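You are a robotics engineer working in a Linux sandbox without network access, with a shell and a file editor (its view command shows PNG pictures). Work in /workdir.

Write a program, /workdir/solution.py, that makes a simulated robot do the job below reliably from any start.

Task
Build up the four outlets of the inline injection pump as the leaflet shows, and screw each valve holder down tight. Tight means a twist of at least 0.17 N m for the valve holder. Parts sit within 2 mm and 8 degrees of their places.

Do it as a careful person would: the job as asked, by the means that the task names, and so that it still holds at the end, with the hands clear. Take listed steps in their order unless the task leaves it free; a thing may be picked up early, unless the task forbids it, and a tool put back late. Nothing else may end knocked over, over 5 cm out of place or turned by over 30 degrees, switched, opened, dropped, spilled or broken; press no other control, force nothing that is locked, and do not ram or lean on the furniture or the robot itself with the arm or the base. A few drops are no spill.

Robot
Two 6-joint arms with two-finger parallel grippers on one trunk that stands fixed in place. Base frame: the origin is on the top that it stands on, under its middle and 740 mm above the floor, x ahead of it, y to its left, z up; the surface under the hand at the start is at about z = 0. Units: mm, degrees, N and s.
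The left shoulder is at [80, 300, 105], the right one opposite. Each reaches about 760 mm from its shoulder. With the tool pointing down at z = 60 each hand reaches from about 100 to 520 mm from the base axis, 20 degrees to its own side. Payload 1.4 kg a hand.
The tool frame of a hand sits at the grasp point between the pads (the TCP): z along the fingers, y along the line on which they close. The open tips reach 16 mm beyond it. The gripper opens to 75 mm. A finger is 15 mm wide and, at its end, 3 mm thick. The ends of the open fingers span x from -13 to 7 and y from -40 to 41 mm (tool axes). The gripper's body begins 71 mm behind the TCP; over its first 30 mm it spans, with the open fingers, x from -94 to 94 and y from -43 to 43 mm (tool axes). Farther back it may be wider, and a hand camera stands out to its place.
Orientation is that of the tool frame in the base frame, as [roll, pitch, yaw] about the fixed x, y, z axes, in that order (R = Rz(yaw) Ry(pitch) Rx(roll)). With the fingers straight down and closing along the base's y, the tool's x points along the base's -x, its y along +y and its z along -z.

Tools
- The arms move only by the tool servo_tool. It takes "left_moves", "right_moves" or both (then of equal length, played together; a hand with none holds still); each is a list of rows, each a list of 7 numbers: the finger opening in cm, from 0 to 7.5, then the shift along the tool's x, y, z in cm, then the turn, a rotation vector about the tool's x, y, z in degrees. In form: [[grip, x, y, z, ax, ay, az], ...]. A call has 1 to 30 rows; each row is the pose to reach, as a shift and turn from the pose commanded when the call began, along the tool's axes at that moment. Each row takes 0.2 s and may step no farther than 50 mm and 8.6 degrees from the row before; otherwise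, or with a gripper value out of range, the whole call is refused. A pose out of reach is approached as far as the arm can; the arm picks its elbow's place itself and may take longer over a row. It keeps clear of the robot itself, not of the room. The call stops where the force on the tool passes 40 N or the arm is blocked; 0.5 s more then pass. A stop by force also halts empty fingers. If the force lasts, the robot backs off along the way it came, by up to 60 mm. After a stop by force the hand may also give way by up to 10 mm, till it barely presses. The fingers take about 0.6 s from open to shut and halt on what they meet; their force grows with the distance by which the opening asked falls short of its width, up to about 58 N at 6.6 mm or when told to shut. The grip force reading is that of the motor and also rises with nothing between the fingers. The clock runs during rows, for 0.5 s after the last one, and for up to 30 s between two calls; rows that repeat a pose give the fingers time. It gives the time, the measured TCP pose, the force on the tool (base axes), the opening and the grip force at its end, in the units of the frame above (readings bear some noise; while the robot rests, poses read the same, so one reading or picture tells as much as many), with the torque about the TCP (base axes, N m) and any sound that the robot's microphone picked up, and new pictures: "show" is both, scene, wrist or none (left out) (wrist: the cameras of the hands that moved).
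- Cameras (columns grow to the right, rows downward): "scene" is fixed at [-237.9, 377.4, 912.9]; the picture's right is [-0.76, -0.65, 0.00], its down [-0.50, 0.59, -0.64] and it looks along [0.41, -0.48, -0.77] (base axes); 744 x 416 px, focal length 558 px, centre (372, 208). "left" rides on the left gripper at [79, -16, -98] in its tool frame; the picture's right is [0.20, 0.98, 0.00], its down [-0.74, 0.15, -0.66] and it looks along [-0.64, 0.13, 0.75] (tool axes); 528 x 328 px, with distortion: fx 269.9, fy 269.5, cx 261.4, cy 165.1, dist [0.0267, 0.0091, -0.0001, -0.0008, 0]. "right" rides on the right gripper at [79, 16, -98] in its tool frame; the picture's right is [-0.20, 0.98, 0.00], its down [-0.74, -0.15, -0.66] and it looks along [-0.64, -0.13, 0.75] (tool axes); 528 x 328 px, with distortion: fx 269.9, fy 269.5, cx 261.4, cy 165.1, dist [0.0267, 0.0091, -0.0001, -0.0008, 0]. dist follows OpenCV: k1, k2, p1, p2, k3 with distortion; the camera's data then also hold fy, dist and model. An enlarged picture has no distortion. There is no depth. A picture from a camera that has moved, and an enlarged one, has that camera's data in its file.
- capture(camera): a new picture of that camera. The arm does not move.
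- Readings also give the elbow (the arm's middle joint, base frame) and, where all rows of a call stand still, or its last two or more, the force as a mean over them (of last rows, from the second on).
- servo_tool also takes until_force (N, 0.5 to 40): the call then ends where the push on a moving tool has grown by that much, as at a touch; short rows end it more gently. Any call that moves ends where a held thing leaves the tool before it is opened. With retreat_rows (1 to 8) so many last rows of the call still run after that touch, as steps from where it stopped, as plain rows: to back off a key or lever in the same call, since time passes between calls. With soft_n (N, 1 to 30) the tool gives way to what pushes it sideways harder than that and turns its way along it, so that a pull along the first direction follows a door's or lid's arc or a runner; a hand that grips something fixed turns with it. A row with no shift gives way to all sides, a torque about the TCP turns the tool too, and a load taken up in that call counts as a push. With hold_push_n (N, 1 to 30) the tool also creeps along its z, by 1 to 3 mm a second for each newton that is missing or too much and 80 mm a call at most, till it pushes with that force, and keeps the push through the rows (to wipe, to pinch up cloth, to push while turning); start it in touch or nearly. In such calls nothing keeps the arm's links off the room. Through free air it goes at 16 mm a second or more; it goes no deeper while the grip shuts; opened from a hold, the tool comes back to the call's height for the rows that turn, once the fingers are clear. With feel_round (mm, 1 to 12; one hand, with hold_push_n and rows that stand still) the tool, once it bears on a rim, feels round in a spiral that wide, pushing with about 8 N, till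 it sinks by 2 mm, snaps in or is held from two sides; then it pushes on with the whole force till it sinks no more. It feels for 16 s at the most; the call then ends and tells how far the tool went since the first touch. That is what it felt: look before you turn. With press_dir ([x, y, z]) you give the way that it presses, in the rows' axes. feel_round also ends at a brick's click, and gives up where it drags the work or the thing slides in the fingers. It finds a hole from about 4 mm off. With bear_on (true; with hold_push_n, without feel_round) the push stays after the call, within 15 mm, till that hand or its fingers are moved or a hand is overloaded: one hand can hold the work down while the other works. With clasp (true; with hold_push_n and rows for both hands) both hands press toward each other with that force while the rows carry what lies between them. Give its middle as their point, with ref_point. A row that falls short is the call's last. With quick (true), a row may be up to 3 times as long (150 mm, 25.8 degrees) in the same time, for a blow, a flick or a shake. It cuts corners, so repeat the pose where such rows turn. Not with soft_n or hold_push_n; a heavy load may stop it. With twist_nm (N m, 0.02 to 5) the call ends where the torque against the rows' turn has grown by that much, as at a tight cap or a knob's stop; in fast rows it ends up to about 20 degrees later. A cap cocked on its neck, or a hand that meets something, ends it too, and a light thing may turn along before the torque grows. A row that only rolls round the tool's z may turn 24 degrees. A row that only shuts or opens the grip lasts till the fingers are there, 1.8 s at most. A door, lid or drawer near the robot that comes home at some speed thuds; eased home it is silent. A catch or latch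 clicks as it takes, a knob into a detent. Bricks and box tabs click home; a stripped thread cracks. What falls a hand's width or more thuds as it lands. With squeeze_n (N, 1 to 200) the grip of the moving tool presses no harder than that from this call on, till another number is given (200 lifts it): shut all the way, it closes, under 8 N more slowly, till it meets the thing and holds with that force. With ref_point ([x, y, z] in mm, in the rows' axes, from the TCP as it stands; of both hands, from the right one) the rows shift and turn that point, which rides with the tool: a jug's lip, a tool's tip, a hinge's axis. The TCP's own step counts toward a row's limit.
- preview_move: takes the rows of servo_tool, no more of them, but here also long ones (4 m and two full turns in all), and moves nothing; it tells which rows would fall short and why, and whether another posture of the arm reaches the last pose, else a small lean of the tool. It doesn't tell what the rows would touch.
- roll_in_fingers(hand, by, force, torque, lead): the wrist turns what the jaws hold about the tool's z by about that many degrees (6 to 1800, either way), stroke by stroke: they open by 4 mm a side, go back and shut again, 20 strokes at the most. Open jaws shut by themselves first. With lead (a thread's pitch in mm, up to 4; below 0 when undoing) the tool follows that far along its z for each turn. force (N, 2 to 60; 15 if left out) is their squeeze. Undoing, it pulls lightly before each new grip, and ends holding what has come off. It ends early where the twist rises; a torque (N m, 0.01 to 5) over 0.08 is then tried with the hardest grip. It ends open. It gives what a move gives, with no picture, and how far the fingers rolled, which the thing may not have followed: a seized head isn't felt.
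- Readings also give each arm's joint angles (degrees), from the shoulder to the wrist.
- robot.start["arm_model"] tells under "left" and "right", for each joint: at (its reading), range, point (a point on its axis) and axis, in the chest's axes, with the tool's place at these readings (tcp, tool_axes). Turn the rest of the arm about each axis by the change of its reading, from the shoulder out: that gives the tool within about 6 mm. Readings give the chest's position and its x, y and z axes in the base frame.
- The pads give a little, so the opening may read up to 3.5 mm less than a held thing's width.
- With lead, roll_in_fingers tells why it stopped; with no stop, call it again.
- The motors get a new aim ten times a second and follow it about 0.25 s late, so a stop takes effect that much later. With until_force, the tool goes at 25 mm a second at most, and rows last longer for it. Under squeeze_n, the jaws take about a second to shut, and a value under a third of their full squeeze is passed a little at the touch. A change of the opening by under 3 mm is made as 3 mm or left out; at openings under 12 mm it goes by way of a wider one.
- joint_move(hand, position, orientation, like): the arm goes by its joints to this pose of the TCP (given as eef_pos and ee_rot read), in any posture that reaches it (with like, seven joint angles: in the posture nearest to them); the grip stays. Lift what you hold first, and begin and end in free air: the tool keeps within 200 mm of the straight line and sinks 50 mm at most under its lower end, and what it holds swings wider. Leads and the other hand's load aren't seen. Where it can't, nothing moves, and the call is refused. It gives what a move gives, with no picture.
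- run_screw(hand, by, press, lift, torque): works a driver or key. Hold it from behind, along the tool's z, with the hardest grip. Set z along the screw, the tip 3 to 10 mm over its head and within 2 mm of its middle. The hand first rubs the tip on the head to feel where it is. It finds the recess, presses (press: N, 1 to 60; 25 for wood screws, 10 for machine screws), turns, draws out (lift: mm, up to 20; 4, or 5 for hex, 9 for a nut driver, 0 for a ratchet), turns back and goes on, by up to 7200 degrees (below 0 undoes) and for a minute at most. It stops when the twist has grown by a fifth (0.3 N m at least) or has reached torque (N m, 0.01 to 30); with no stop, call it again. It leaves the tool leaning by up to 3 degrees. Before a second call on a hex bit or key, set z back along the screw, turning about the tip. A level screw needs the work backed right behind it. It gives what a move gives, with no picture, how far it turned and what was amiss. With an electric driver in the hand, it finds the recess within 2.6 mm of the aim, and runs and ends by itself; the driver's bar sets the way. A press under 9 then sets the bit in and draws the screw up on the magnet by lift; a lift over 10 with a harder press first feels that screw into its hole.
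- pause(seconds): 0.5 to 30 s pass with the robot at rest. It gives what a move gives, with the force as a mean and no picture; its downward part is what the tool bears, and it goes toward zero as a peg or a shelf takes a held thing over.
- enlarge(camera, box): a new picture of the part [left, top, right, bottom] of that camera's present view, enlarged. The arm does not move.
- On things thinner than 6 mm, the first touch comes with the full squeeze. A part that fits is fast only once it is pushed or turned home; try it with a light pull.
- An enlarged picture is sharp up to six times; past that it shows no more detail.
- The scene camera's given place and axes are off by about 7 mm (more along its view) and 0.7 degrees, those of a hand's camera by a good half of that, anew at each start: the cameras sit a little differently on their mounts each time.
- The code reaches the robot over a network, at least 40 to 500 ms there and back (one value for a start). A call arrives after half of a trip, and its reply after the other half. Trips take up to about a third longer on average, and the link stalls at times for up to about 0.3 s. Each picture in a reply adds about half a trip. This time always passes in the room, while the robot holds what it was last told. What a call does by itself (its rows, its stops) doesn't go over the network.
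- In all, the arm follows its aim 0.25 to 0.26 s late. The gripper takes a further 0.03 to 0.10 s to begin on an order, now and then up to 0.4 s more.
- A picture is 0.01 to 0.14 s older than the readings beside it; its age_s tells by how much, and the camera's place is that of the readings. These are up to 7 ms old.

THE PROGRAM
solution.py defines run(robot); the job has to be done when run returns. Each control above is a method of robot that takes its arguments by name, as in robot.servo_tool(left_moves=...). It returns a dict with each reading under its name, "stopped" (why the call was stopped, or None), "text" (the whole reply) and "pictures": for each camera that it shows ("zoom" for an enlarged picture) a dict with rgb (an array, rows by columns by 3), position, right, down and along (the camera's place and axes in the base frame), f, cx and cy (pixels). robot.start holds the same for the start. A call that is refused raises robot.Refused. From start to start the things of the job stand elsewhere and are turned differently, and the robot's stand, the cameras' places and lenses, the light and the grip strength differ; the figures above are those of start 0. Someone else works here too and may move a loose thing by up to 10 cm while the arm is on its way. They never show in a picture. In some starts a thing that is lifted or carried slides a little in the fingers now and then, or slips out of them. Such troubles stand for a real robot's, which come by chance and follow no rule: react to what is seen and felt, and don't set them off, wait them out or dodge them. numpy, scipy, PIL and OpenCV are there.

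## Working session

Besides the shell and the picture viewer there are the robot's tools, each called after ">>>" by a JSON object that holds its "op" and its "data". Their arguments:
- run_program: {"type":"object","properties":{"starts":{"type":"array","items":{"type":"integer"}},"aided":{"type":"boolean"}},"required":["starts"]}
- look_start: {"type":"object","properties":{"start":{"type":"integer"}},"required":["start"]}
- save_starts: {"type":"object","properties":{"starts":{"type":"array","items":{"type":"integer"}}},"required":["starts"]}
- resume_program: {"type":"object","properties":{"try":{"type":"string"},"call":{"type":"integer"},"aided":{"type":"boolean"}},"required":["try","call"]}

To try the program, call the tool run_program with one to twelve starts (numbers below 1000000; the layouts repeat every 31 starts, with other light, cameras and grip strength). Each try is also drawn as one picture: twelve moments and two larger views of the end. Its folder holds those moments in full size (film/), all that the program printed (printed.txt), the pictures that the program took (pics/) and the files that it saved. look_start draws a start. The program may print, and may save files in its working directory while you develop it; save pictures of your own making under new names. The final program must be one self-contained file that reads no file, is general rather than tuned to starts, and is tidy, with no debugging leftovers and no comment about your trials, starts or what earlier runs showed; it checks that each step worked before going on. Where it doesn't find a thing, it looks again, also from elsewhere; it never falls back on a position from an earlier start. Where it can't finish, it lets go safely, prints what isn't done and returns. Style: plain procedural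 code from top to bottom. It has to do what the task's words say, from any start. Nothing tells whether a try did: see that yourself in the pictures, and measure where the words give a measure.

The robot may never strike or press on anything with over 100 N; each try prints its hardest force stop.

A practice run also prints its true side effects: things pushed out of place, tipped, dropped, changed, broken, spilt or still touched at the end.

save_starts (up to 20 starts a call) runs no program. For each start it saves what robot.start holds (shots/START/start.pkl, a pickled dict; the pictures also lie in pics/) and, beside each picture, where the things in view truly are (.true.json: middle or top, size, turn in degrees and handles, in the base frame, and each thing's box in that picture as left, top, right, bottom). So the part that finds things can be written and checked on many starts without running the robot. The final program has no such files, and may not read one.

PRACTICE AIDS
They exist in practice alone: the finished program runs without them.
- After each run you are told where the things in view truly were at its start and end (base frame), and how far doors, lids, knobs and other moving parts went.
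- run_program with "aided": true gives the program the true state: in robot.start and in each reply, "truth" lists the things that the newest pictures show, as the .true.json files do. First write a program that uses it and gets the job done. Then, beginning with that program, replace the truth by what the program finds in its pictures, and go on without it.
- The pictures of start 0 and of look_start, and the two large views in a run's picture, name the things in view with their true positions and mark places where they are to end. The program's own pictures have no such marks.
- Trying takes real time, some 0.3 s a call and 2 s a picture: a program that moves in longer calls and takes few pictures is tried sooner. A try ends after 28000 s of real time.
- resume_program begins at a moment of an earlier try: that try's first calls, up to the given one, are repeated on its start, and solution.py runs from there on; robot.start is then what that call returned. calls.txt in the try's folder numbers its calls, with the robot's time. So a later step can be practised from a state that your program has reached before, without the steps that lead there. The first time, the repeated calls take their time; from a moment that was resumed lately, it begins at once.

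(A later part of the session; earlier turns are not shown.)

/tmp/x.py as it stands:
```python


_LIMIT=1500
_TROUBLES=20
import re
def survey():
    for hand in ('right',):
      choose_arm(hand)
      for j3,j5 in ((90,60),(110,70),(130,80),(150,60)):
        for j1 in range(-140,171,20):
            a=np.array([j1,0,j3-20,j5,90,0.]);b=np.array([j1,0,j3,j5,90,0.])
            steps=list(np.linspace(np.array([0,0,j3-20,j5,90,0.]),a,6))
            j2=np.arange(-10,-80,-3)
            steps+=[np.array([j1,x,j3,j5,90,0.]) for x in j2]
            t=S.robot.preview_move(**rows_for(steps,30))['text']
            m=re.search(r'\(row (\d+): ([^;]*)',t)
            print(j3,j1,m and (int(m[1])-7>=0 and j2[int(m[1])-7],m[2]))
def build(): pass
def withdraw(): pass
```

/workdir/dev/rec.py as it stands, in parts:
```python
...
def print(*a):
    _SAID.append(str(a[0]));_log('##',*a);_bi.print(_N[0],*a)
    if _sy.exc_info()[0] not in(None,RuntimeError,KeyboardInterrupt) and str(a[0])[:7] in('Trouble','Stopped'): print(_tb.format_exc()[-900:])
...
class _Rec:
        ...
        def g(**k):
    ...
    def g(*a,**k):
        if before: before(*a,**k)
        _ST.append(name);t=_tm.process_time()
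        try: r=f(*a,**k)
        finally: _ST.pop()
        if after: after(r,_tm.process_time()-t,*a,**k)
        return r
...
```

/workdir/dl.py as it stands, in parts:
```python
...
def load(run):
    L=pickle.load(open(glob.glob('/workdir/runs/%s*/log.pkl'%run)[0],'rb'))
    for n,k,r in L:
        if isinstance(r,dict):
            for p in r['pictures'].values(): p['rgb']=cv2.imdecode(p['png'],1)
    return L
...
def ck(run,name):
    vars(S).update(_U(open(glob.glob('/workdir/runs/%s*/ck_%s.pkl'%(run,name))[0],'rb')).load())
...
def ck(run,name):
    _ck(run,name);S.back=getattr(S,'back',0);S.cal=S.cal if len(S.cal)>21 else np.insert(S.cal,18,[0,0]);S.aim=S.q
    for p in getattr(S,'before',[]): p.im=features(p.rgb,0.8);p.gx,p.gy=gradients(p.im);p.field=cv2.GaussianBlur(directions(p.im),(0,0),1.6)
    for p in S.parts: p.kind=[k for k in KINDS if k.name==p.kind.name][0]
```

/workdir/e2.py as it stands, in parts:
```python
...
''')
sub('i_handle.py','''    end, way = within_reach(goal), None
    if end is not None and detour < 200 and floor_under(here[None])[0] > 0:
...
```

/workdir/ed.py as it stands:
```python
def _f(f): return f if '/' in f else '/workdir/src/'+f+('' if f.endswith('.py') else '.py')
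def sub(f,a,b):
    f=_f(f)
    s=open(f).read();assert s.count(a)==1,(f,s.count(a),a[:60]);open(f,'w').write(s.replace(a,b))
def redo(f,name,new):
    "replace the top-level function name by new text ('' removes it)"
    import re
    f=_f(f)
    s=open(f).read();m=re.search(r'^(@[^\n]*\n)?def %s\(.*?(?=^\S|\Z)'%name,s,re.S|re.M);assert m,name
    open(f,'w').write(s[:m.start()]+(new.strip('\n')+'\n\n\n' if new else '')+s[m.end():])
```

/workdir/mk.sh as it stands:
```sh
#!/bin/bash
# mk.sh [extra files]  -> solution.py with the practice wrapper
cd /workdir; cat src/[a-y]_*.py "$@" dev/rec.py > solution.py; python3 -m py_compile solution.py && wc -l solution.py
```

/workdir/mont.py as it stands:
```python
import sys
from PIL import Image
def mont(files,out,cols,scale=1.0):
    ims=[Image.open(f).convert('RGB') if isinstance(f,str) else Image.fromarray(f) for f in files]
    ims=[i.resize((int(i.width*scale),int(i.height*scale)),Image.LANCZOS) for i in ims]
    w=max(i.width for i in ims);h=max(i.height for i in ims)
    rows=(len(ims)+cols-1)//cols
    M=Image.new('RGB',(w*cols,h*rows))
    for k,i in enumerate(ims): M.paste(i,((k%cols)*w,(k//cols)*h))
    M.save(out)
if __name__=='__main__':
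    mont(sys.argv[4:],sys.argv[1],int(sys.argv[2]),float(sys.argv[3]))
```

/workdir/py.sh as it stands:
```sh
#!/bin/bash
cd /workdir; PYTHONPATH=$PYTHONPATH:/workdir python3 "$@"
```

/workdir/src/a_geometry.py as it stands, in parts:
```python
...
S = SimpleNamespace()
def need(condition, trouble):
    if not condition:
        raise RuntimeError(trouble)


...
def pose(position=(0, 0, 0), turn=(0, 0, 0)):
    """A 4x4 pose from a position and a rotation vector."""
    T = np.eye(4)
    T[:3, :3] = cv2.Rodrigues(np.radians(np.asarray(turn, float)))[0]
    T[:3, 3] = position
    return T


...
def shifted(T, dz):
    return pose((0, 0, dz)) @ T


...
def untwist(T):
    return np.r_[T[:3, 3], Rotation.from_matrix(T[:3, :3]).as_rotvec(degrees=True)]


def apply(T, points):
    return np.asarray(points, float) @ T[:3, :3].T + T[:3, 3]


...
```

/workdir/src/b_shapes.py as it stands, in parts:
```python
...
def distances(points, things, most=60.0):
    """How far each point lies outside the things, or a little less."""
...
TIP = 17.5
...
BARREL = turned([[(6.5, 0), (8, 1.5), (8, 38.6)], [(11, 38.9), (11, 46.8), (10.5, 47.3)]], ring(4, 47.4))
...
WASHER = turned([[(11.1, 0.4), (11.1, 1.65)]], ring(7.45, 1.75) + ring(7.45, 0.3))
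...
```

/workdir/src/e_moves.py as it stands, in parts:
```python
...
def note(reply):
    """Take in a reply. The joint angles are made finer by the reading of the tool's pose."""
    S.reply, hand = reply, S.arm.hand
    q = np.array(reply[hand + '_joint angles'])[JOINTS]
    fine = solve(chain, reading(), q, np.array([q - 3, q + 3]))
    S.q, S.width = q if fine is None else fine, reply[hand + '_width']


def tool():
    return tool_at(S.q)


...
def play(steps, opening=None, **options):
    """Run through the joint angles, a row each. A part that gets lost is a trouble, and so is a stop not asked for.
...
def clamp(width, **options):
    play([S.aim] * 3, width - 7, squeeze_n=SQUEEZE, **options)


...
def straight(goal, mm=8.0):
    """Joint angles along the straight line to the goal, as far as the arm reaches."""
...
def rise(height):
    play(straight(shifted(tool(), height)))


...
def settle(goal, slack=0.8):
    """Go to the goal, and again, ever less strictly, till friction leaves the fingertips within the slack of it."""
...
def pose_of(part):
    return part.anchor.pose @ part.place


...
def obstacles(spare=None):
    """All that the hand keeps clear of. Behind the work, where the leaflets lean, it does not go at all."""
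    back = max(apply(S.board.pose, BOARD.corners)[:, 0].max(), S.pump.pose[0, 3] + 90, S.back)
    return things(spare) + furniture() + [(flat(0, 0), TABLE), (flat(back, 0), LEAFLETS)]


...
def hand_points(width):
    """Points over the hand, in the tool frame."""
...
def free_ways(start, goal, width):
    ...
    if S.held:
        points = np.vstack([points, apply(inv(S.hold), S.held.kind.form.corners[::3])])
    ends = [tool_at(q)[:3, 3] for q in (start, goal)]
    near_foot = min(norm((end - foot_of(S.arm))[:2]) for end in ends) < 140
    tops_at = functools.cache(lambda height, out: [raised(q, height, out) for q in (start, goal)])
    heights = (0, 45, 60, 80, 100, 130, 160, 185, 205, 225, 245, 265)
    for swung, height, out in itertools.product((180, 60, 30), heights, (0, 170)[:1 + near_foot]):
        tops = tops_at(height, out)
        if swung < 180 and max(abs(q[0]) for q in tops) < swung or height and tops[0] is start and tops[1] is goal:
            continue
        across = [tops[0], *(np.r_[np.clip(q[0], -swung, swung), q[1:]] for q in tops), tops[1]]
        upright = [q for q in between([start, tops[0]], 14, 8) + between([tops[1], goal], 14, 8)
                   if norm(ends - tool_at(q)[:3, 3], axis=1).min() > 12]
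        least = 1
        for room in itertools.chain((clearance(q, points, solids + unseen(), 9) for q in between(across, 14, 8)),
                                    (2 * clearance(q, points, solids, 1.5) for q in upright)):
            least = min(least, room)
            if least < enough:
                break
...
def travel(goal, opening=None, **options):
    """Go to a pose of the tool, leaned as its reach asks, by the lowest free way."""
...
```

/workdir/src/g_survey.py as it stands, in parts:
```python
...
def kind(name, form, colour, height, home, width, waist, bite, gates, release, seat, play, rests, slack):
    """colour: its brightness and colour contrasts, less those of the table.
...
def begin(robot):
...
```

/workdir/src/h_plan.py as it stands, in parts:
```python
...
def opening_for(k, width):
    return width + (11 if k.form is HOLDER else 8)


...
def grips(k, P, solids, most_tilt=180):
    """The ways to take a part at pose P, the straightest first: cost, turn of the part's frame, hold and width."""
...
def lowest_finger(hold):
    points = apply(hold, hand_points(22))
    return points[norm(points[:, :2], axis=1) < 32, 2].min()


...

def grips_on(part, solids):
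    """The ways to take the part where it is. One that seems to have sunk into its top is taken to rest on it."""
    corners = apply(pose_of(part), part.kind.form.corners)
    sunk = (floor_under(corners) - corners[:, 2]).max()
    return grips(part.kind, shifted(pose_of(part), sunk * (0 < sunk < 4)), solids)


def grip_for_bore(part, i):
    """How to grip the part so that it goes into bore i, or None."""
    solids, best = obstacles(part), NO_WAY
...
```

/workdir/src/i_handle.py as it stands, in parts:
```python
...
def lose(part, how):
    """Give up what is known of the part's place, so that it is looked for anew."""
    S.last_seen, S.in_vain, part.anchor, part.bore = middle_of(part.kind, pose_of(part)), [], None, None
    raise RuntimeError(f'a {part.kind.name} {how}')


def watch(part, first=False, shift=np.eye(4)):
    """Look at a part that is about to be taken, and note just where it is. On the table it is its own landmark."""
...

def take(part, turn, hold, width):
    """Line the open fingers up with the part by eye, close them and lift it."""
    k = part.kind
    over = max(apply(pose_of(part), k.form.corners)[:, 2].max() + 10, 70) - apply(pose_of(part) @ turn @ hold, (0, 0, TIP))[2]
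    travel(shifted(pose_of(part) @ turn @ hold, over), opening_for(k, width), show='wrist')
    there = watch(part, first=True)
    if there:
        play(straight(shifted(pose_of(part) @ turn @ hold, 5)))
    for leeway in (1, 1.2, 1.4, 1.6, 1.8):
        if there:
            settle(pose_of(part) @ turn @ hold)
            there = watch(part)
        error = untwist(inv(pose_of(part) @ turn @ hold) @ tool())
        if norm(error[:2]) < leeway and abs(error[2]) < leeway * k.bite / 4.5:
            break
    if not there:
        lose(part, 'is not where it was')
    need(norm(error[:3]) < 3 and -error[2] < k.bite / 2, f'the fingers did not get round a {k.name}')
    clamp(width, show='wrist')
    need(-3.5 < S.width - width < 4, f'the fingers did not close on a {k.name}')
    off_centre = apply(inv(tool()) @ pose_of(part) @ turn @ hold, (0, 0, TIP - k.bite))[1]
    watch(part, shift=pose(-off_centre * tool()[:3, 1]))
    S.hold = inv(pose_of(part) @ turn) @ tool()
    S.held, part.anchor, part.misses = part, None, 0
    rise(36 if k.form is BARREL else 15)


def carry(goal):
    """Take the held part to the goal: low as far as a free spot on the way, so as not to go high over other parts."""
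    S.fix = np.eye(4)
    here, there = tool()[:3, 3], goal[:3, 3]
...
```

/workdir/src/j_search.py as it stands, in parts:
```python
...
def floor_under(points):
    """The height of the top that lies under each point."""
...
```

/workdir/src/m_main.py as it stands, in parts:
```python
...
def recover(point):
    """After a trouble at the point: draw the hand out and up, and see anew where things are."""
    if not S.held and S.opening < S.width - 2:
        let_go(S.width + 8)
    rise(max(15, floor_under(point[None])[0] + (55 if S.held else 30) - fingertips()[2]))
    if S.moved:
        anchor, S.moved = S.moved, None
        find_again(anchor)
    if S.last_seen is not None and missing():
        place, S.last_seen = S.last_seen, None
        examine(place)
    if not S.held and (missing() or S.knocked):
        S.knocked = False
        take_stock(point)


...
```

```bash
cd /workdir && cat > /tmp/e.py <<'E'
from ed import *
sub('m_main','S.opening < S.width - 2:','S.opening < 40:')
sub('e_moves','''        if swung < 180 and max(abs(q[0]) for q in tops) < swung or height and tops[0] is start and tops[1] is goal:
            continue
''','''        if swung < 180 and max(abs(q[0]) for q in tops) < swung or height + out and tops[0] is start and tops[1] is goal:
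            continue
''')
redo('i_handle','take','''
def take(part, turn, hold, width):
    """Line the open fingers up with the part by eye, close them and lift it. Tips that come down to the top on which it
    rests may meet that a little early."""
    k, goal = part.kind, pose_of(part) @ turn @ hold
    early = 1.2 * (distances(apply(goal, hand_points(width + 4)[:16]), obstacles(part)).min() < 1.5)
    over = max(apply(pose_of(part), k.form.corners)[:, 2].max() + 10, 70) - apply(goal, (0, 0, TIP))[2]
    travel(shifted(goal, over), opening_for(k, width), show='wrist')
    there = watch(part, first=True)
    if there:
        play(straight(shifted(pose_of(part) @ turn @ hold, 5)))
    for leeway in (1, 1.2, 1.4, 1.6, 1.8):
        if there:
            settle(pose_of(part) @ turn @ hold, 0.8 + early)
            there = watch(part)
        error = untwist(inv(pose_of(part) @ turn @ hold) @ tool())
        short = -error[2] - early
        if norm(error[:2]) < leeway and max(error[2], short) < leeway * k.bite / 4.5:
            break
    if not there:
        lose(part, 'is not where it was')
    need(norm(error[:2]) < 2.6 and error[2] < 2.6 and short < k.bite / 2, f'the fingers did not get round a {k.name}')
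    clamp(width, show='wrist')
    need(-3.5 < S.width - width < 4, f'the fingers did not close on a {k.name}')
    off_centre = apply(inv(tool()) @ pose_of(part) @ turn @ hold, (0, 0, TIP - k.bite))[1]
    watch(part, shift=pose(-off_centre * tool()[:3, 1]))
    S.hold = inv(pose_of(part) @ turn) @ tool()
    S.held, part.anchor, part.misses = part, None, 0
    rise(36 if k.form is BARREL else 15)
''')
redo('h_plan','grips_on','''
def grips_on(part, solids):
    """The ways to take the part where it is. One that seems to have sunk into its top is taken to rest on it."""
    corners = apply(pose_of(part), part.kind.form.corners)
    sunk = (floor_under(corners) - corners[:, 2]).max()
    if -0.4 < sunk < 7 and part.kind.form is WASHER or 0 < sunk < 4:
        part.place = shifted(part.place, sunk + 0.4 * (part.kind.form is WASHER))
    return grips(part.kind, pose_of(part), solids)
''')
E
python3 /tmp/e.py; python3 - <<'E'
import sys
sys.path.insert(0,'/workdir')
E
cat > t42.py <<'E'
from dl import *
import dl
dl.allowed=lambda way,o=None:True
L=load('036_start4')
begin(SimpleNamespace(start=L[0][2]))
ck('036_start4','137')
note(L[137][2] if 'right_eef_pos' in L[137][2] else L[135][2])
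part=[p for p in S.parts if p.anchor is S.table and p.kind.form is WASHER][0]
print(hand_points(26)[:18])
for lean in (0,1,2):
  part.place=inv(S.table.pose)@pose((154,-83,-3),(lean,0,0))
  print([(round(np.degrees(np.arctan2(g[2][0,2],-g[2][2,2]))),round(lowest_finger(g[2]),1),round(g[0],1)) for g in grips_on(part,obstacles(part))],pose_of(part)[:3,3])
E
./py.sh t42.py
```

```text
[[ -5.6         13.          17.5       ]
 [ -5.6        -13.          17.5       ]
 [ -1.56666667  13.          17.5       ]
 [ -1.56666667 -13.          17.5       ]
 [  2.46666667  13.          17.5       ]
 [  2.46666667 -13.          17.5       ]
 [  6.5         13.          17.5       ]
 [  6.5        -13.          17.5       ]
 [ -5.6         16.          17.5       ]
 [ -5.6        -16.          17.5       ]
 [ -1.56666667  16.          17.5       ]
 [ -1.56666667 -16.          17.5       ]
 [  2.46666667  16.          17.5       ]
 [  2.46666667 -16.          17.5       ]
 [  6.5         16.          17.5       ]
 [  6.5        -16.          17.5       ]
 [ -8.82325581  13.          13.        ]
 [ -8.82325581 -13.          13.        ]]
[(0, np.float64(-0.4), np.float64(20.0)), (4, np.float64(0.1), np.float64(13.0)), (-4, np.float64(0.1), np.float64(12.9)), (8, np.float64(-0.1), np.float64(17.4)), (-8, np.float64(-0.1), np.float64(17.2)), (12, np.float64(-0.2), np.float64(20.3)), (-12, np.float64(-0.2), np.float64(19.8)), (16, np.float64(-0.4), np.float64(29.7)), (-16, np.float64(-0.4), np.float64(28.1))] [154. -83.   0.]
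[(0, np.float64(-0.4), np.float64(16.1)), (4, np.float64(0.1), np.float64(12.1)), (-4, np.float64(-0.7), np.float64(25.6)), (8, np.float64(-0.1), np.float64(15.4)), (-8, np.float64(-0.1), np.float64(13.8)), (12, np.float64(-0.2), np.float64(17.5)), (-12, np.float64(-0.2), np.float64(15.9)), (16, np.float64(-0.4), np.float64(23.3)), (-16, np.float64(-0.4), np.float64(20.1)), (20, np.float64(-0.6), np.float64(34.3)), (-20, np.float64(-0.6), np.float64(26.9)), (-25, np.float64(-0.8), np.float64(46.3))] [154.         -83.           0.19378263]
[(0, np.float64(-0.4), np.float64(13.5)), (4, np.float64(-0.7), np.float64(32.4)), (-4, np.float64(-0.7), np.float64(13.9)), (8, np.float64(-0.1), np.float64(14.0)), (-8, np.float64(-0.9), np.float64(24.0)), (12, np.float64(-0.2), np.float64(15.6)), (-12, np.float64(-1.0), np.float64(32.2)), (16, np.float64(-0.4), np.float64(19.7)), (-16, np.float64(-0.4), np.float64(16.7)), (20, np.float64(-0.6), np.float64(26.1)), (-20, np.float64(-0.6), np.float64(20.5)), (25, np.float64(-0.8), np.float64(43.6)), (-25, np.float64(-0.8), np.float64(28.1)), (-30, np.float64(-1.0), np.float64(45.0))] [154.         -83.           0.38762808]
```

```bash
cd /workdir && cat > /tmp/e.py <<'E'
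from ed import *
sub('i_handle','''    early = 1.2 * (distances(apply(goal, hand_points(width + 4)[:16]), obstacles(part)).min() < 1.5)''','''    early = max(0, 1.5 - distances(apply(goal, hand_points(width + 4)[:16]), obstacles(part)).min())''')
redo('h_plan','grips_on','''
def grips_on(part, solids):
    """The ways to take the part where it is. One that seems to have sunk into its top is taken to rest on it."""
    corners = apply(pose_of(part), part.kind.form.corners)
    low = corners[corners[:, 2] < corners[:, 2].min() + 1]
    sunk = np.median(floor_under(low) - low[:, 2])
    if 0 < sunk < 7:
        part.place = shifted(part.place, sunk + 0.4)
    return grips(part.kind, pose_of(part), solids)
''')
E
python3 /tmp/e.py; ./py.sh t42.py | tail -3 | cut -c1-300
printf "\n\n_LIMIT=5000\n_TROUBLES=12\n" > /tmp/x.py; ./mk.sh /tmp/x.py
```

```text
[(0, np.float64(-0.4), np.float64(20.0)), (4, np.float64(0.1), np.float64(13.0)), (-4, np.float64(0.1), np.float64(12.9)), (8, np.float64(-0.1), np.float64(17.4)), (-8, np.float64(-0.1), np.float64(17.2)), (12, np.float64(-0.2), np.float64(20.3)), (-12, np.float64(-0.2), np.float64(19.8)), (16, np.f
[(0, np.float64(-0.4), np.float64(27.6)), (4, np.float64(0.1), np.float64(14.1)), (-4, np.float64(0.1), np.float64(12.2)), (8, np.float64(-0.1), np.float64(19.1)), (-8, np.float64(-0.1), np.float64(16.0)), (12, np.float64(-0.2), np.float64(21.8)), (-12, np.float64(-0.2), np.float64(18.7)), (16, np.f
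[(0, np.float64(0.4), np.float64(10.5)), (4, np.float64(0.1), np.float64(15.5)), (-4, np.float64(-0.7), np.float64(36.9)), (8, np.float64(-0.1), np.float64(21.1)), (-8, np.float64(-0.1), np.float64(15.1)), (12, np.float64(-0.2), np.float64(23.6)), (-12, np.float64(-0.2), np.float64(17.8)), (16, np.f
2161 solution.py
```

>>> {"op": "run_program", "data": {"starts": [0,11,14,15,2,3,6,4]}}

```text
start 0: the program ran to its end; ended at 2139 s after 2290 calls; force stops 0; side effects: none; picture: runs/038_start0/film.png
truly, at the start (base frame, mm): pump barrel middle [93.0, 124.0, 36.0], turned -75.0 degrees; delivery valve middle [107.0, 70.0, 23.0], turned -75.0 degrees; copper washer middle [121.0, 20.0, 21.0], turned -75.0 degrees; valve spring middle [134.0, -28.0, 22.0], turned -75.0 degrees; pump barrel middle [136.0, 136.0, 36.0], turned -75.0 degrees; delivery valve middle [151.0, 82.0, 23.0], turned -75.0 degrees; copper washer middle [165.0, 32.0, 21.0], turned -75.0 degrees; valve spring middle [178.0, -16.0, 22.0], turned -75.0 degrees; pump barrel middle [180.0, 148.0, 36.0], turned -75.0 degrees; delivery valve middle [194.0, 94.0, 23.0], turned -75.0 degrees; copper washer middle [208.0, 44.0, 21.0], turned -75.0 degrees; valve spring middle [221.0, -5.0, 22.0], turned -75.0 degrees; pump barrel middle [223.0, 160.0, 36.0], turned -75.0 degrees; delivery valve middle [238.0, 106.0, 23.0], turned -75.0 degrees; copper washer middle [251.0, 55.0, 21.0], turned -75.0 degrees; valve spring middle [264.0, 7.0, 22.0], turned -75.0 degrees
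truly, at the end (base frame, mm): valve holder middle [225.0, -265.0, 142.0], turned -37.0 degrees; valve holder middle [225.0, -215.0, 142.0], turned -84.0 degrees; valve holder middle [225.0, -115.0, 142.0], turned -120.0 degrees; valve holder middle [225.0, -165.0, 142.0], turned 30.0 degrees; injection pump leaflet middle [487.0, -80.0, 133.0], turned -83.0 degrees; scrap tray middle [215.0, 280.0, 15.0], turned -90.0 degrees; folded grey t-shirt middle [174.0, -599.0, 29.0], turned -89.0 degrees; fuel filter leaflet middle [544.0, 410.0, 133.0], turned -90.0 degrees; folded grey t-shirt middle [191.0, -594.0, 9.0], turned -91.0 degrees; blue work t-shirt middle [492.0, -562.0, 48.0], its own corners (two of the hem, then the upper outer ends) [[398.0, -571.0, 8.0], [502.0, -543.0, 6.0], [411.0, -691.0, 16.0], [423.0, -503.0, 5.0]], the middle of its top edge [603.0, -595.0, 9.0], 12% lying open; red washing basket middle [500.0, -585.0, 50.0], turned -90.0 degrees; parts board middle [178.0, 67.0, 22.0], turned -75.0 degrees
2112 set aside valve holder -48
2132 examined [   0. -110.   24.] ('valve holder', '(-0.5 -111.4 0.7 lean 0 head 0)', None)
2290 clock 2138.6 pics 442 real s 2347 cpu 261

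start 11: the program ran to its end; ended at 4615 s after 9111 calls; force stops 0; side effects: none; picture: runs/038_start11/film.png
truly, at the start (base frame, mm): pump barrel middle [243.0, 167.0, 36.0], turned -98.0 degrees; delivery valve middle [235.0, 112.0, 23.0], turned -98.0 degrees; copper washer middle [227.0, 60.0, 21.0], turned -98.0 degrees; valve spring middle [220.0, 11.0, 22.0], turned -98.0 degrees; pump barrel middle [288.0, 161.0, 36.0], turned -98.0 degrees; delivery valve middle [279.0, 105.0, 23.0], turned -98.0 degrees; copper washer middle [272.0, 54.0, 21.0], turned -98.0 degrees; valve spring middle [265.0, 4.0, 22.0], turned -98.0 degrees; pump barrel middle [332.0, 154.0, 36.0], turned -98.0 degrees; delivery valve middle [324.0, 99.0, 23.0], turned -98.0 degrees; copper washer middle [316.0, 47.0, 21.0], turned -98.0 degrees; valve spring middle [309.0, -2.0, 22.0], turned -98.0 degrees; pump barrel middle [377.0, 148.0, 36.0], turned -98.0 degrees; delivery valve middle [368.0, 92.0, 23.0], turned -98.0 degrees; copper washer middle [361.0, 41.0, 21.0], turned -98.0 degrees; valve spring middle [354.0, -9.0, 22.0], turned -98.0 degrees
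truly, at the end (base frame, mm): pump barrel middle [225.0, -115.0, 89.0], turned -152.0 degrees; delivery valve middle [225.0, -115.0, 124.0], turned 109.0 degrees; copper washer middle [225.0, -115.0, 118.0], turned -173.0 degrees; valve spring middle [225.0, -116.0, 138.0], turned -121.0 degrees; valve holder middle [225.0, -215.0, 142.0], turned -21.0 degrees; valve holder middle [225.0, -265.0, 142.0], turned -45.0 degrees; valve holder middle [139.0, -221.0, 24.0], turned -94.0 degrees; valve holder middle [225.0, -165.0, 142.0], turned 110.0 degrees; parts board middle [298.0, 80.0, 22.0], turned -98.0 degrees; injection pump leaflet middle [531.0, -62.0, 133.0], turned -87.0 degrees; scrap tray middle [215.0, 280.0, 15.0], turned -90.0 degrees; fuel filter leaflet middle [544.0, 410.0, 133.0], turned -90.0 degrees
1833 set aside valve holder -42
1848 examined [ 340. -315.   24.] ('valve holder', '(338.2 -314.8 -0.3 lean 0 head 38)', None)
2929 Trouble: a valve holder lies where the fingers cannot get at it.
2938 examined [ 140. -220.   24.] ('valve holder', '(138.2 -220.2 -0.2 lean 0 head -3)', None)
3593 Trouble: a valve holder lies where the fingers cannot get at it.
3602 examined [ 138. -220.   23.] ('valve holder', '(138.2 -220.2 -0.1 lean 0 head -4)', None)
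4257 Trouble: a valve holder lies where the fingers cannot get at it.
4266 examined [ 138. -220.   23.] ('valve holder', '(138.3 -220.3 0.7 lean 0 head 55)', None)
4927 Trouble: a valve holder lies where the fingers cannot get at it.
4936 examined [ 138. -220.   24.] ('valve holder', '(138.2 -220.3 -0.3 lean 0 head -4)', None)
5589 Trouble: a valve holder lies where the fingers cannot get at it.
5598 examined [ 138. -220.   23.] ('valve holder', '(138.1 -220.2 0.8 lean 0 head -4)', None)
6253 Trouble: a valve holder lies where the fingers cannot get at it.
6262 examined [ 138. -220.   24.] ('valve holder', '(138.2 -220.2 0.1 lean 0 head 55)', None)
6919 Trouble: a valve holder lies where the fingers cannot get at it.
6928 examined [ 138. -220.   24.] ('valve holder', '(138.2 -220.2 -0.3 lean 0 head -4)', None)
7583 Trouble: a valve holder lies where the fingers cannot get at it.
7592 examined [ 138. -220.   23.] ('valve holder', '(138.2 -220.0 2.1 lean 0 head -3)', None)
8247 Trouble: a valve holder lies where the fingers cannot get at it.
8256 examined [ 138. -220.   26.] ('valve holder', '(138.2 -220.0 0.6 lean 0 head 54)', None)
8923 Trouble: a valve holder lies where the fingers cannot get at it.
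8932 examined [ 138. -220.   24.] ('valve holder', '(138.6 -220.3 -0.6 lean 0 head 56)', None)
9111 dev limit
9111 clock 4563.4 pics 488 real s 5000 cpu 913

start 14: the program ran to its end; ended at 1496 s after 1074 calls; force stops 0; side effects: none; picture: runs/038_start14/film.png
truly, at the start (base frame, mm): pump barrel middle [171.0, -203.0, 36.0], turned -98.0 degrees; delivery valve middle [164.0, -258.0, 23.0], turned -98.0 degrees; copper washer middle [157.0, -310.0, 21.0], turned -98.0 degrees; valve spring middle [150.0, -359.0, 22.0], turned -98.0 degrees; pump barrel middle [216.0, -208.0, 36.0], turned -98.0 degrees; delivery valve middle [208.0, -264.0, 23.0], turned -98.0 degrees; copper washer middle [201.0, -316.0, 21.0], turned -98.0 degrees; valve spring middle [195.0, -365.0, 22.0], turned -98.0 degrees; pump barrel middle [260.0, -214.0, 36.0], turned -98.0 degrees; delivery valve middle [253.0, -270.0, 23.0], turned -98.0 degrees; copper washer middle [246.0, -321.0, 21.0], turned -98.0 degrees; valve spring middle [239.0, -371.0, 22.0], turned -98.0 degrees; pump barrel middle [305.0, -220.0, 36.0], turned -98.0 degrees; delivery valve middle [297.0, -276.0, 23.0], turned -98.0 degrees; valve holder middle [129.0, -492.0, 24.0], turned -113.0 degrees; valve holder middle [180.0, -461.0, 24.0], turned -100.0 degrees
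truly, at the end (base frame, mm): delivery valve middle [275.0, -615.0, 124.0], turned -37.0 degrees; valve spring middle [274.0, -614.0, 138.0], turned -76.0 degrees; delivery valve middle [274.0, -565.0, 124.0], turned -79.0 degrees; valve spring middle [275.0, -565.0, 138.0], turned -150.0 degrees; delivery valve middle [275.0, -515.0, 124.0], turned -106.0 degrees; valve spring middle [239.0, -371.0, 22.0], turned -98.0 degrees; delivery valve middle [275.0, -465.0, 124.0], turned -111.0 degrees; valve spring middle [275.0, -514.0, 138.0], turned -108.0 degrees; valve holder middle [129.0, -492.0, 24.0], turned -113.0 degrees; valve holder middle [180.0, -461.0, 24.0], turned -100.0 degrees; valve holder middle [160.0, -552.0, 24.0], turned -55.0 degrees; valve holder middle [173.0, -653.0, 24.0], turned -113.0 degrees; parts board middle [228.0, -289.0, 22.0], turned -98.0 degrees; filter lid middle [325.0, 190.0, 29.0], turned -90.0 degrees; yellow filter element middle [225.0, 190.0, 25.0], turned -90.0 degrees; injection pump leaflet middle [541.0, -441.0, 133.0], turned -88.0 degrees
423 Trouble: the fingers did not close on a copper washer.
839 Trouble: a valve spring is not where it was.
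849 examined [ 238. -370.   22.] ('valve spring', '(238.6 -370.0 12.7 lean 0 head -98)', None)
860 Trouble: a valve spring is not where it was.
870 examined [ 238. -370.   22.] ('valve spring', '(238.1 -369.9 12.5 lean 0 head -98)', None)
912 Trouble: a valve spring is not where it was.
922 examined [ 238. -370.   22.] ('valve spring', '(238.1 -370.1 12.7 lean 0 head -98)', None)
927 Trouble: a valve spring is not where it was.
937 examined [ 238. -370.   22.] ('valve spring', '(238.2 -370.0 12.5 lean 0 head -98)', None)
949 Trouble: a valve spring is not where it was.
959 examined [ 238. -370.   22.] ('valve spring', '(238.2 -370.1 12.6 lean 0 head -98)', None)
964 Trouble: a valve spring is not where it was.
974 examined [ 238. -370.   22.] ('valve spring', '(238.2 -370.1 12.6 lean 0 head -98)', None)
986 Trouble: a valve spring is not where it was.
996 examined [ 238. -370.   22.] ('valve spring', '(238.1 -370.0 12.7 lean 0 head -98)', None)
1001 Trouble: a valve spring is not where it was.
1011 examined [ 238. -370.   22.] ('valve spring', '(238.2 -369.6 12.4 lean 0 head -98)', None)
1016 Trouble: a valve spring is not where it was.
1026 examined [ 238. -369.   22.] ('valve spring', '(238.2 -370.0 12.5 lean 0 head -98)', None)
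1037 Trouble: a valve spring is not where it was.
1047 examined [ 238. -370.   22.] ('valve spring', '(238.3 -370.0 12.4 lean 0 head -98)', None)
1059 Trouble: a valve spring is not where it was.
1069 examined [ 238. -369.   22.] ('valve spring', '(238.0 -370.1 12.8 lean 0 head -98)', None)
1074 Trouble: a valve spring is not where it was.
1074 dev limit
1074 clock 1495.2 pics 403 real s 1409 cpu 176

start 15: the program ran to its end; ended at 2699 s after 1341 calls; force stops 0; side effects: none; picture: runs/038_start15/film.png
truly, at the start (base frame, mm): delivery valve middle [167.0, -247.0, 23.0], turned -90.0 degrees; copper washer middle [167.0, -299.0, 21.0], turned -90.0 degrees; valve spring middle [167.0, -349.0, 22.0], turned -90.0 degrees; pump barrel middle [212.0, -191.0, 36.0], turned -90.0 degrees; delivery valve middle [212.0, -247.0, 23.0], turned -90.0 degrees; copper washer middle [212.0, -299.0, 21.0], turned -90.0 degrees; valve spring middle [212.0, -349.0, 22.0], turned -90.0 degrees; pump barrel middle [257.0, -191.0, 36.0], turned -90.0 degrees; delivery valve middle [257.0, -247.0, 23.0], turned -90.0 degrees; copper washer middle [257.0, -299.0, 21.0], turned -90.0 degrees; valve spring middle [257.0, -349.0, 22.0], turned -90.0 degrees; pump barrel middle [302.0, -191.0, 36.0], turned -90.0 degrees; delivery valve middle [302.0, -247.0, 23.0], turned -90.0 degrees; copper washer middle [302.0, -299.0, 21.0], turned -90.0 degrees; valve holder middle [189.0, -414.0, 24.0], turned -106.0 degrees; valve holder middle [162.0, -481.0, 24.0], turned -116.0 degrees
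truly, at the end (base frame, mm): valve holder middle [275.0, -615.0, 142.0], turned -156.0 degrees; valve holder middle [275.0, -565.0, 142.0], turned -36.0 degrees; valve holder middle [275.0, -515.0, 142.0], turned -30.0 degrees; valve holder middle [275.0, -465.0, 142.0], turned -26.0 degrees; filter lid middle [325.0, 190.0, 29.0], turned -90.0 degrees; parts board middle [234.0, -269.0, 22.0], turned -90.0 degrees; yellow filter element middle [225.0, 190.0, 25.0], turned -90.0 degrees; injection pump leaflet middle [483.0, -406.0, 133.0], turned -98.0 degrees; fuel filter leaflet middle [594.0, 60.0, 133.0], turned -90.0 degrees; element spring middle [180.0, 125.0, 8.0], turned -90.0 degrees; scrap tray middle [265.0, -70.0, 15.0], turned -90.0 degrees; nylon sealing washer middle [180.0, 75.0, 4.0], turned -90.0 degrees
140 Trouble: a pump barrel has slipped out of the fingers.
149 examined [ 215. -190.   49.] ('pump barrel', '(212.3 -190.6 13.0 lean 0 head -90)', None)
1341 clock 2699.0 pics 450 real s 2586 cpu 190

start 2: the program ran to its end; ended at 2250 s after 1142 calls; force stops 0; side effects: none; picture: runs/038_start2/film.png
truly, at the start (base frame, mm): delivery valve middle [252.0, -230.0, 23.0], turned -95.0 degrees; copper washer middle [247.0, -282.0, 21.0], turned -95.0 degrees; valve spring middle [242.0, -331.0, 22.0], turned -95.0 degrees; pump barrel middle [302.0, -178.0, 36.0], turned -95.0 degrees; delivery valve middle [297.0, -234.0, 23.0], turned -95.0 degrees; copper washer middle [292.0, -286.0, 21.0], turned -95.0 degrees; valve spring middle [287.0, -336.0, 22.0], turned -95.0 degrees; pump barrel middle [347.0, -183.0, 36.0], turned -95.0 degrees; delivery valve middle [342.0, -238.0, 23.0], turned -95.0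 degrees; copper washer middle [337.0, -290.0, 21.0], turned -95.0 degrees; valve spring middle [332.0, -340.0, 22.0], turned -95.0 degrees; pump barrel middle [392.0, -187.0, 36.0], turned -95.0 degrees; delivery valve middle [387.0, -243.0, 23.0], turned -95.0 degrees; copper washer middle [382.0, -294.0, 21.0], turned -95.0 degrees; valve spring middle [377.0, -344.0, 22.0], turned -95.0 degrees; valve holder middle [179.0, -470.0, 24.0], turned -85.0 degrees
truly, at the end (base frame, mm): valve holder middle [275.0, -615.0, 142.0], turned 28.0 degrees; valve holder middle [275.0, -565.0, 142.0], turned -51.0 degrees; valve holder middle [275.0, -515.0, 142.0], turned -78.0 degrees; valve holder middle [275.0, -465.0, 142.0], turned -56.0 degrees; parts board middle [317.0, -258.0, 22.0], turned -95.0 degrees; fuel filter leaflet middle [594.0, 60.0, 133.0], turned -90.0 degrees; scrap tray middle [265.0, -70.0, 15.0], turned -90.0 degrees; injection pump leaflet middle [584.0, -388.0, 133.0], turned -90.0 degrees
363 Trouble: a copper washer has slipped out of the fingers.
409 examined [ 400. -180.   46.] None
416 examined [  70. -485.    2.] ('copper washer', '(74.7 -489.0 -0.5 lean 0 head 0)', None)
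660 Trouble: a valve spring has slipped out of the fingers.
706 examined [ 440. -370.    8.] ('valve spring', '(450.6 -367.4 6.1 lean 90 head -170)', None)
1142 clock 2250.2 pics 490 real s 2138 cpu 156

start 3: the program ran to its end; ended at 2367 s after 1291 calls; force stops 0; side effects: none; picture: runs/038_start3/film.png
truly, at the start (base frame, mm): delivery valve middle [197.0, -245.0, 23.0], turned -102.0 degrees; copper washer middle [186.0, -296.0, 21.0], turned -102.0 degrees; valve spring middle [176.0, -344.0, 22.0], turned -102.0 degrees; pump barrel middle [253.0, -199.0, 36.0], turned -102.0 degrees; delivery valve middle [241.0, -254.0, 23.0], turned -102.0 degrees; copper washer middle [230.0, -305.0, 21.0], turned -102.0 degrees; valve spring middle [220.0, -354.0, 22.0], turned -102.0 degrees; pump barrel middle [297.0, -209.0, 36.0], turned -102.0 degrees; delivery valve middle [285.0, -263.0, 23.0], turned -102.0 degrees; copper washer middle [274.0, -314.0, 21.0], turned -102.0 degrees; valve spring middle [264.0, -363.0, 22.0], turned -102.0 degrees; pump barrel middle [341.0, -218.0, 36.0], turned -102.0 degrees; delivery valve middle [329.0, -273.0, 23.0], turned -102.0 degrees; copper washer middle [318.0, -324.0, 21.0], turned -102.0 degrees; valve holder middle [132.0, -449.0, 24.0], turned -91.0 degrees; valve holder middle [141.0, -576.0, 24.0], turned -73.0 degrees
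truly, at the end (base frame, mm): valve holder middle [275.0, -615.0, 142.0], turned 24.0 degrees; valve holder middle [275.0, -465.0, 142.0], turned -37.0 degrees; valve holder middle [275.0, -515.0, 142.0], turned -86.0 degrees; valve holder middle [275.0, -565.0, 142.0], turned -31.0 degrees; parts board middle [258.0, -280.0, 22.0], turned -102.0 degrees; fuel filter leaflet middle [594.0, 60.0, 133.0], turned -90.0 degrees; scrap tray middle [265.0, -70.0, 15.0], turned -90.0 degrees; injection pump leaflet middle [564.0, -400.0, 133.0], turned -97.0 degrees
1291 clock 2367.1 pics 442 real s 2353 cpu 169

start 6: the program ran to its end; ended at 2426 s after 1440 calls; force stops 1, the hardest at 44 N; side effects: none; picture: runs/038_start6/film.png
truly, at the start (base frame, mm): pump barrel middle [266.0, -202.0, 36.0], turned -98.0 degrees; delivery valve middle [258.0, -258.0, 23.0], turned -98.0 degrees; copper washer middle [251.0, -309.0, 21.0], turned -98.0 degrees; valve spring middle [244.0, -359.0, 22.0], turned -98.0 degrees; pump barrel middle [310.0, -208.0, 36.0], turned -98.0 degrees; delivery valve middle [302.0, -264.0, 23.0], turned -98.0 degrees; copper washer middle [295.0, -315.0, 21.0], turned -98.0 degrees; pump barrel middle [355.0, -215.0, 36.0], turned -98.0 degrees; delivery valve middle [347.0, -270.0, 23.0], turned -98.0 degrees; copper washer middle [340.0, -322.0, 21.0], turned -98.0 degrees; valve spring middle [333.0, -371.0, 22.0], turned -98.0 degrees; pump barrel middle [399.0, -221.0, 36.0], turned -98.0 degrees; delivery valve middle [392.0, -276.0, 23.0], turned -98.0 degrees; copper washer middle [384.0, -328.0, 21.0], turned -98.0 degrees; valve spring middle [377.0, -377.0, 22.0], turned -98.0 degrees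; valve holder middle [126.0, -482.0, 24.0], turned -60.0 degrees
truly, at the end (base frame, mm): valve holder middle [275.0, -615.0, 142.0], turned -46.0 degrees; valve holder middle [275.0, -565.0, 142.0], turned 9.0 degrees; valve holder middle [275.0, -515.0, 142.0], turned -62.0 degrees; valve holder middle [275.0, -465.0, 142.0], turned -11.0 degrees; filter lid middle [325.0, 190.0, 29.0], turned -90.0 degrees; parts board middle [322.0, -289.0, 22.0], turned -98.0 degrees; yellow filter element middle [225.0, 190.0, 25.0], turned -90.0 degrees; element spring middle [180.0, 125.0, 8.0], turned -90.0 degrees; fuel filter leaflet middle [594.0, 60.0, 133.0], turned -90.0 degrees; scrap tray middle [269.0, -77.0, 15.0], turned -90.0 degrees; nylon sealing washer middle [180.0, 75.0, 4.0], turned -90.0 degrees; injection pump leaflet middle [586.0, -404.0, 133.0], turned -87.0 degrees; wing nut middle [180.0, 10.0, 10.0], turned -90.0 degrees
530 Trouble: a valve spring has slipped out of the fingers.
576 examined [ 350. -435.    8.] ('valve spring', '(359.0 -434.0 5.5 lean 90 head -175)', None)
743 set aside valve spring 85
857 Trouble: a valve spring has slipped out of the fingers.
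866 examined [152. -82.   5.] ('valve spring', '(151.5 -90.9 6.3 lean 90 head -119)', None)
876 Trouble: the arm has been stopped on its way.
936 Trouble: the arm has been stopped on its way.
1045 examined [ 275. -464.  126.] ('valve spring', '(300.8 -473.6 132.1 lean 90 head 177)', None)
1045 Trouble: a valve spring does not sit in bore 1.
1440 clock 2426.4 pics 520 real s 2338 cpu 206

start 4: the program ran to its end; ended at 2516 s after 1661 calls; force stops 0; side effects: none; picture: runs/038_start4/film.png
truly, at the start (base frame, mm): pump barrel middle [317.0, -184.0, 36.0], turned -109.0 degrees; delivery valve middle [299.0, -237.0, 23.0], turned -109.0 degrees; copper washer middle [282.0, -286.0, 21.0], turned -109.0 degrees; valve spring middle [266.0, -333.0, 22.0], turned -109.0 degrees; pump barrel middle [360.0, -198.0, 36.0], turned -109.0 degrees; delivery valve middle [342.0, -251.0, 23.0], turned -109.0 degrees; copper washer middle [325.0, -300.0, 21.0], turned -109.0 degrees; pump barrel middle [402.0, -212.0, 36.0], turned -109.0 degrees; delivery valve middle [384.0, -265.0, 23.0], turned -109.0 degrees; copper washer middle [368.0, -315.0, 21.0], turned -109.0 degrees; valve spring middle [351.0, -362.0, 22.0], turned -109.0 degrees; pump barrel middle [445.0, -227.0, 36.0], turned -109.0 degrees; delivery valve middle [427.0, -280.0, 23.0], turned -109.0 degrees; copper washer middle [410.0, -329.0, 21.0], turned -109.0 degrees; valve spring middle [394.0, -377.0, 22.0], turned -109.0 degrees; valve holder middle [114.0, -523.0, 24.0], turned -74.0 degrees
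truly, at the end (base frame, mm): valve holder middle [275.0, -465.0, 142.0], turned -57.0 degrees; valve holder middle [275.0, -615.0, 142.0], turned -39.0 degrees; valve holder middle [275.0, -565.0, 142.0], turned -40.0 degrees; valve holder middle [275.0, -515.0, 142.0], turned -94.0 degrees; filter lid middle [325.0, 190.0, 29.0], turned -90.0 degrees; parts board middle [356.0, -279.0, 22.0], turned -109.0 degrees; fuel filter leaflet middle [594.0, 60.0, 133.0], turned -90.0 degrees; scrap tray middle [265.0, -70.0, 15.0], turned -90.0 degrees; injection pump leaflet middle [594.0, -440.0, 133.0], turned -90.0 degrees
687 Trouble: a valve holder has slipped out of the fingers.
732 examined [ 150. -485.    8.] ('valve holder', '(124.1 -486.6 12.6 lean 90 head -13)', None)
1216 set aside valve holder -100
1560 examined [155. -80.  13.] ('valve holder', '(147.4 -56.0 12.6 lean 90 head -72)', None)
1605 Trouble: a place is out of reach.
1661 clock 2515.5 pics 456 real s 2465 cpu 207
```

```bash
cd /workdir; awk '$1>=395 && $1<=440' runs/038_start14/detail.txt | cut -c1-170; echo ...; awk '$1>=815 && $1<=930' runs/038_start14/detail.txt | cut -c1-170
```

```text
 415 PLAN copper washer bore 3 (156.4 -308.0 20.4 lean 0 head -98) ('tilt', -16, 'yaw', 50, 22) cpu 9.4
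 418     watch [-0.  -0.  -0.   0.   0.1  0. ] 0.89 222 err [ 13.4   0.9 -45.7   0.3   0.2  -0. ]
 422     watch [ 0.1 -0.  -0.   0.   0.1  8.6] 0.84 218 err [ 0.2  0.3 -0.2 -0.1  0.2  0.1]
 423 ## Trouble: the fingers did not close on a copper washer.
 423 ck
 423 RECOVER [ 155. -306.   22.]
 425 ck
...
 815     foot [-0.2  0.2 12.3] held [-0.1 -0.  -0.1 -0.1  1.   0. ] 0.63 [0.2, -0.3, 0.2] 10.9
 817     foot [-0.2  0.2  7.3] held [-0.  -0.  -0.2 -0.1  0.8  0. ] 0.67 [0.6, 0.4, -0.2] 10.9
 820 ck
 824     sits [ 0.1  0.5  0.8 -0.2 -0.2 -0. ] 0.77 196
 824   SITS valve spring 2 clock 1045.2
 824 ck
 828 PLAN valve spring bore 1 (238.5 -370.0 12.5 lean 0 head -98) ('tilt', -4, 'yaw', -170, 11.5) cpu 1.0
 832     watch [ 0.  0. -0.  0.  0.  0.] 0.76 166 err [  1.5   2.1 -50.   -0.5  -0.1   0.2]
 839     watch [-0.7 -0.3  0.  -0.  -0.1 -0.1] 0.12 160 err [-0.1 -0.3 -0.3 -0.2  0.  -0.2]
 839 ## Trouble: a valve spring is not where it was.
 839 ck
 839 RECOVER [ 239. -370.   21.]
 841 ck
 841   examine [ 238. -370.   22.]
 849     identify valve spring (238.6 -370.0 12.7 lean 0 head -98) 0.81 cpu 1.6
 849 ## examined [ 238. -370.   22.] ('valve spring', '(238.6 -370.0 12.7 lean 0 head -98)', None)
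 849 ck
 853 PLAN valve spring bore 1 (238.6 -370.0 12.7 lean 0 head -98) ('tilt', -4, 'yaw', -170, 11.5) cpu 1.0
 856     watch [-0.3  0.4  0.  -0.   0.2  0.3] 0.73 152 err [  2.6  -0.5 -49.5  -0.6   0.1  -0.2]
 860     watch [-0.  -0.   0.   0.  -0.1 -0.2] 0.12 154 err [-0.  -0.2  0.1 -0.1  0.1 -0.1]
 860 ## Trouble: a valve spring is not where it was.
 860 ck
 860 RECOVER [ 238. -370.   21.]
 862 ck
 862   examine [ 238. -370.   22.]
 870     identify valve spring (238.1 -369.9 12.5 lean 0 head -98) 0.81 cpu 1.8
 870 ## examined [ 238. -370.   22.] ('valve spring', '(238.1 -369.9 12.5 lean 0 head -98)', None)
 870 ck
 876 PLAN valve spring bore 1 (283.1 -376.1 12.5 lean 0 head -98) ('tilt', -25, 'yaw', 160, 11.5) cpu 2.9
 879     watch [ 0.2 -0.1 -0.   0.2  0.  -1.6] 0.89 194 err [ 19.8  -0.7 -44.   -0.2   0.1  -0.3]
 884     watch [ 0.1  0.  -0.   0.2  0.1 -0.1] 0.9 194 err [ 0.4 -0.9  0.4 -0.1 -0.2  0.1]
 886     watch [-0.  -0.1 -0.  -0.   0.   0. ] 0.83 86 err [ 0.9 -0.4 -0.  -0.1  0.1  0.1]
 887   taken [ 0.7 -0.1 -0.4 -0.  -0.   0.1] 10.4
 893     foot [ 0.4 -1.2 11.7] held [ 0.  -0.1  0.3  0.2  0.2  0. ] 0.73 [2.4, -0.2, 0.6] 10.4
 897     foot [-0.1  0.7 12.7] held [-0.  -0.1  0.4  0.1 -0.1 -0. ] 0.76 [0.6, -0.4, 0.2] 10.4
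 899     foot [-0.5 -0.2  6.5] held [ 0.2 -0.1 -0.2 -0.   0.8  0. ] 0.74 [0.9, 0.1, 0.0] 10.4
 902 ck
 906     sits [-0.3  0.7  0.6  0.9 -0.1 -0. ] 0.73 196
 906   SITS valve spring 1 clock 1176.7
 906 ck
 908 PLAN valve spring bore 0 (238.1 -370.0 12.6 lean 0 head -98) ('tilt', 0, 'yaw', -170, 11.5) cpu 0.3
 912     watch [-0.1  0.2  0.  -0.   0.1 -0. ] 0.31 152 err [ -0.5  -0.  -48.9  -0.5   0.1  -0.2]
 912 ## Trouble: a valve spring is not where it was.
 912 ck
 912 RECOVER [ 238. -369.   70.]
 914 ck
 914   examine [ 238. -370.   22.]
 922     identify valve spring (238.1 -370.1 12.7 lean 0 head -98) 0.81 cpu 1.6
 922 ## examined [ 238. -370.   22.] ('valve spring', '(238.1 -370.1 12.7 lean 0 head -98)', None)
 922 ck
 924 PLAN valve spring bore 0 (238.1 -370.1 12.7 lean 0 head -98) ('tilt', 0, 'yaw', -170, 11.5) cpu 0.3
 927     watch [-0.1  0.3 -0.   0.  -0.1  0. ] 0.31 154 err [  0.3   0.3 -49.3  -0.2   0.1   0.1]
 927 ## Trouble: a valve spring is not where it was.
 927 ck
 927 RECOVER [ 238. -370.   70.]
 929 ck
 929   examine [ 238. -370.   22.]
```

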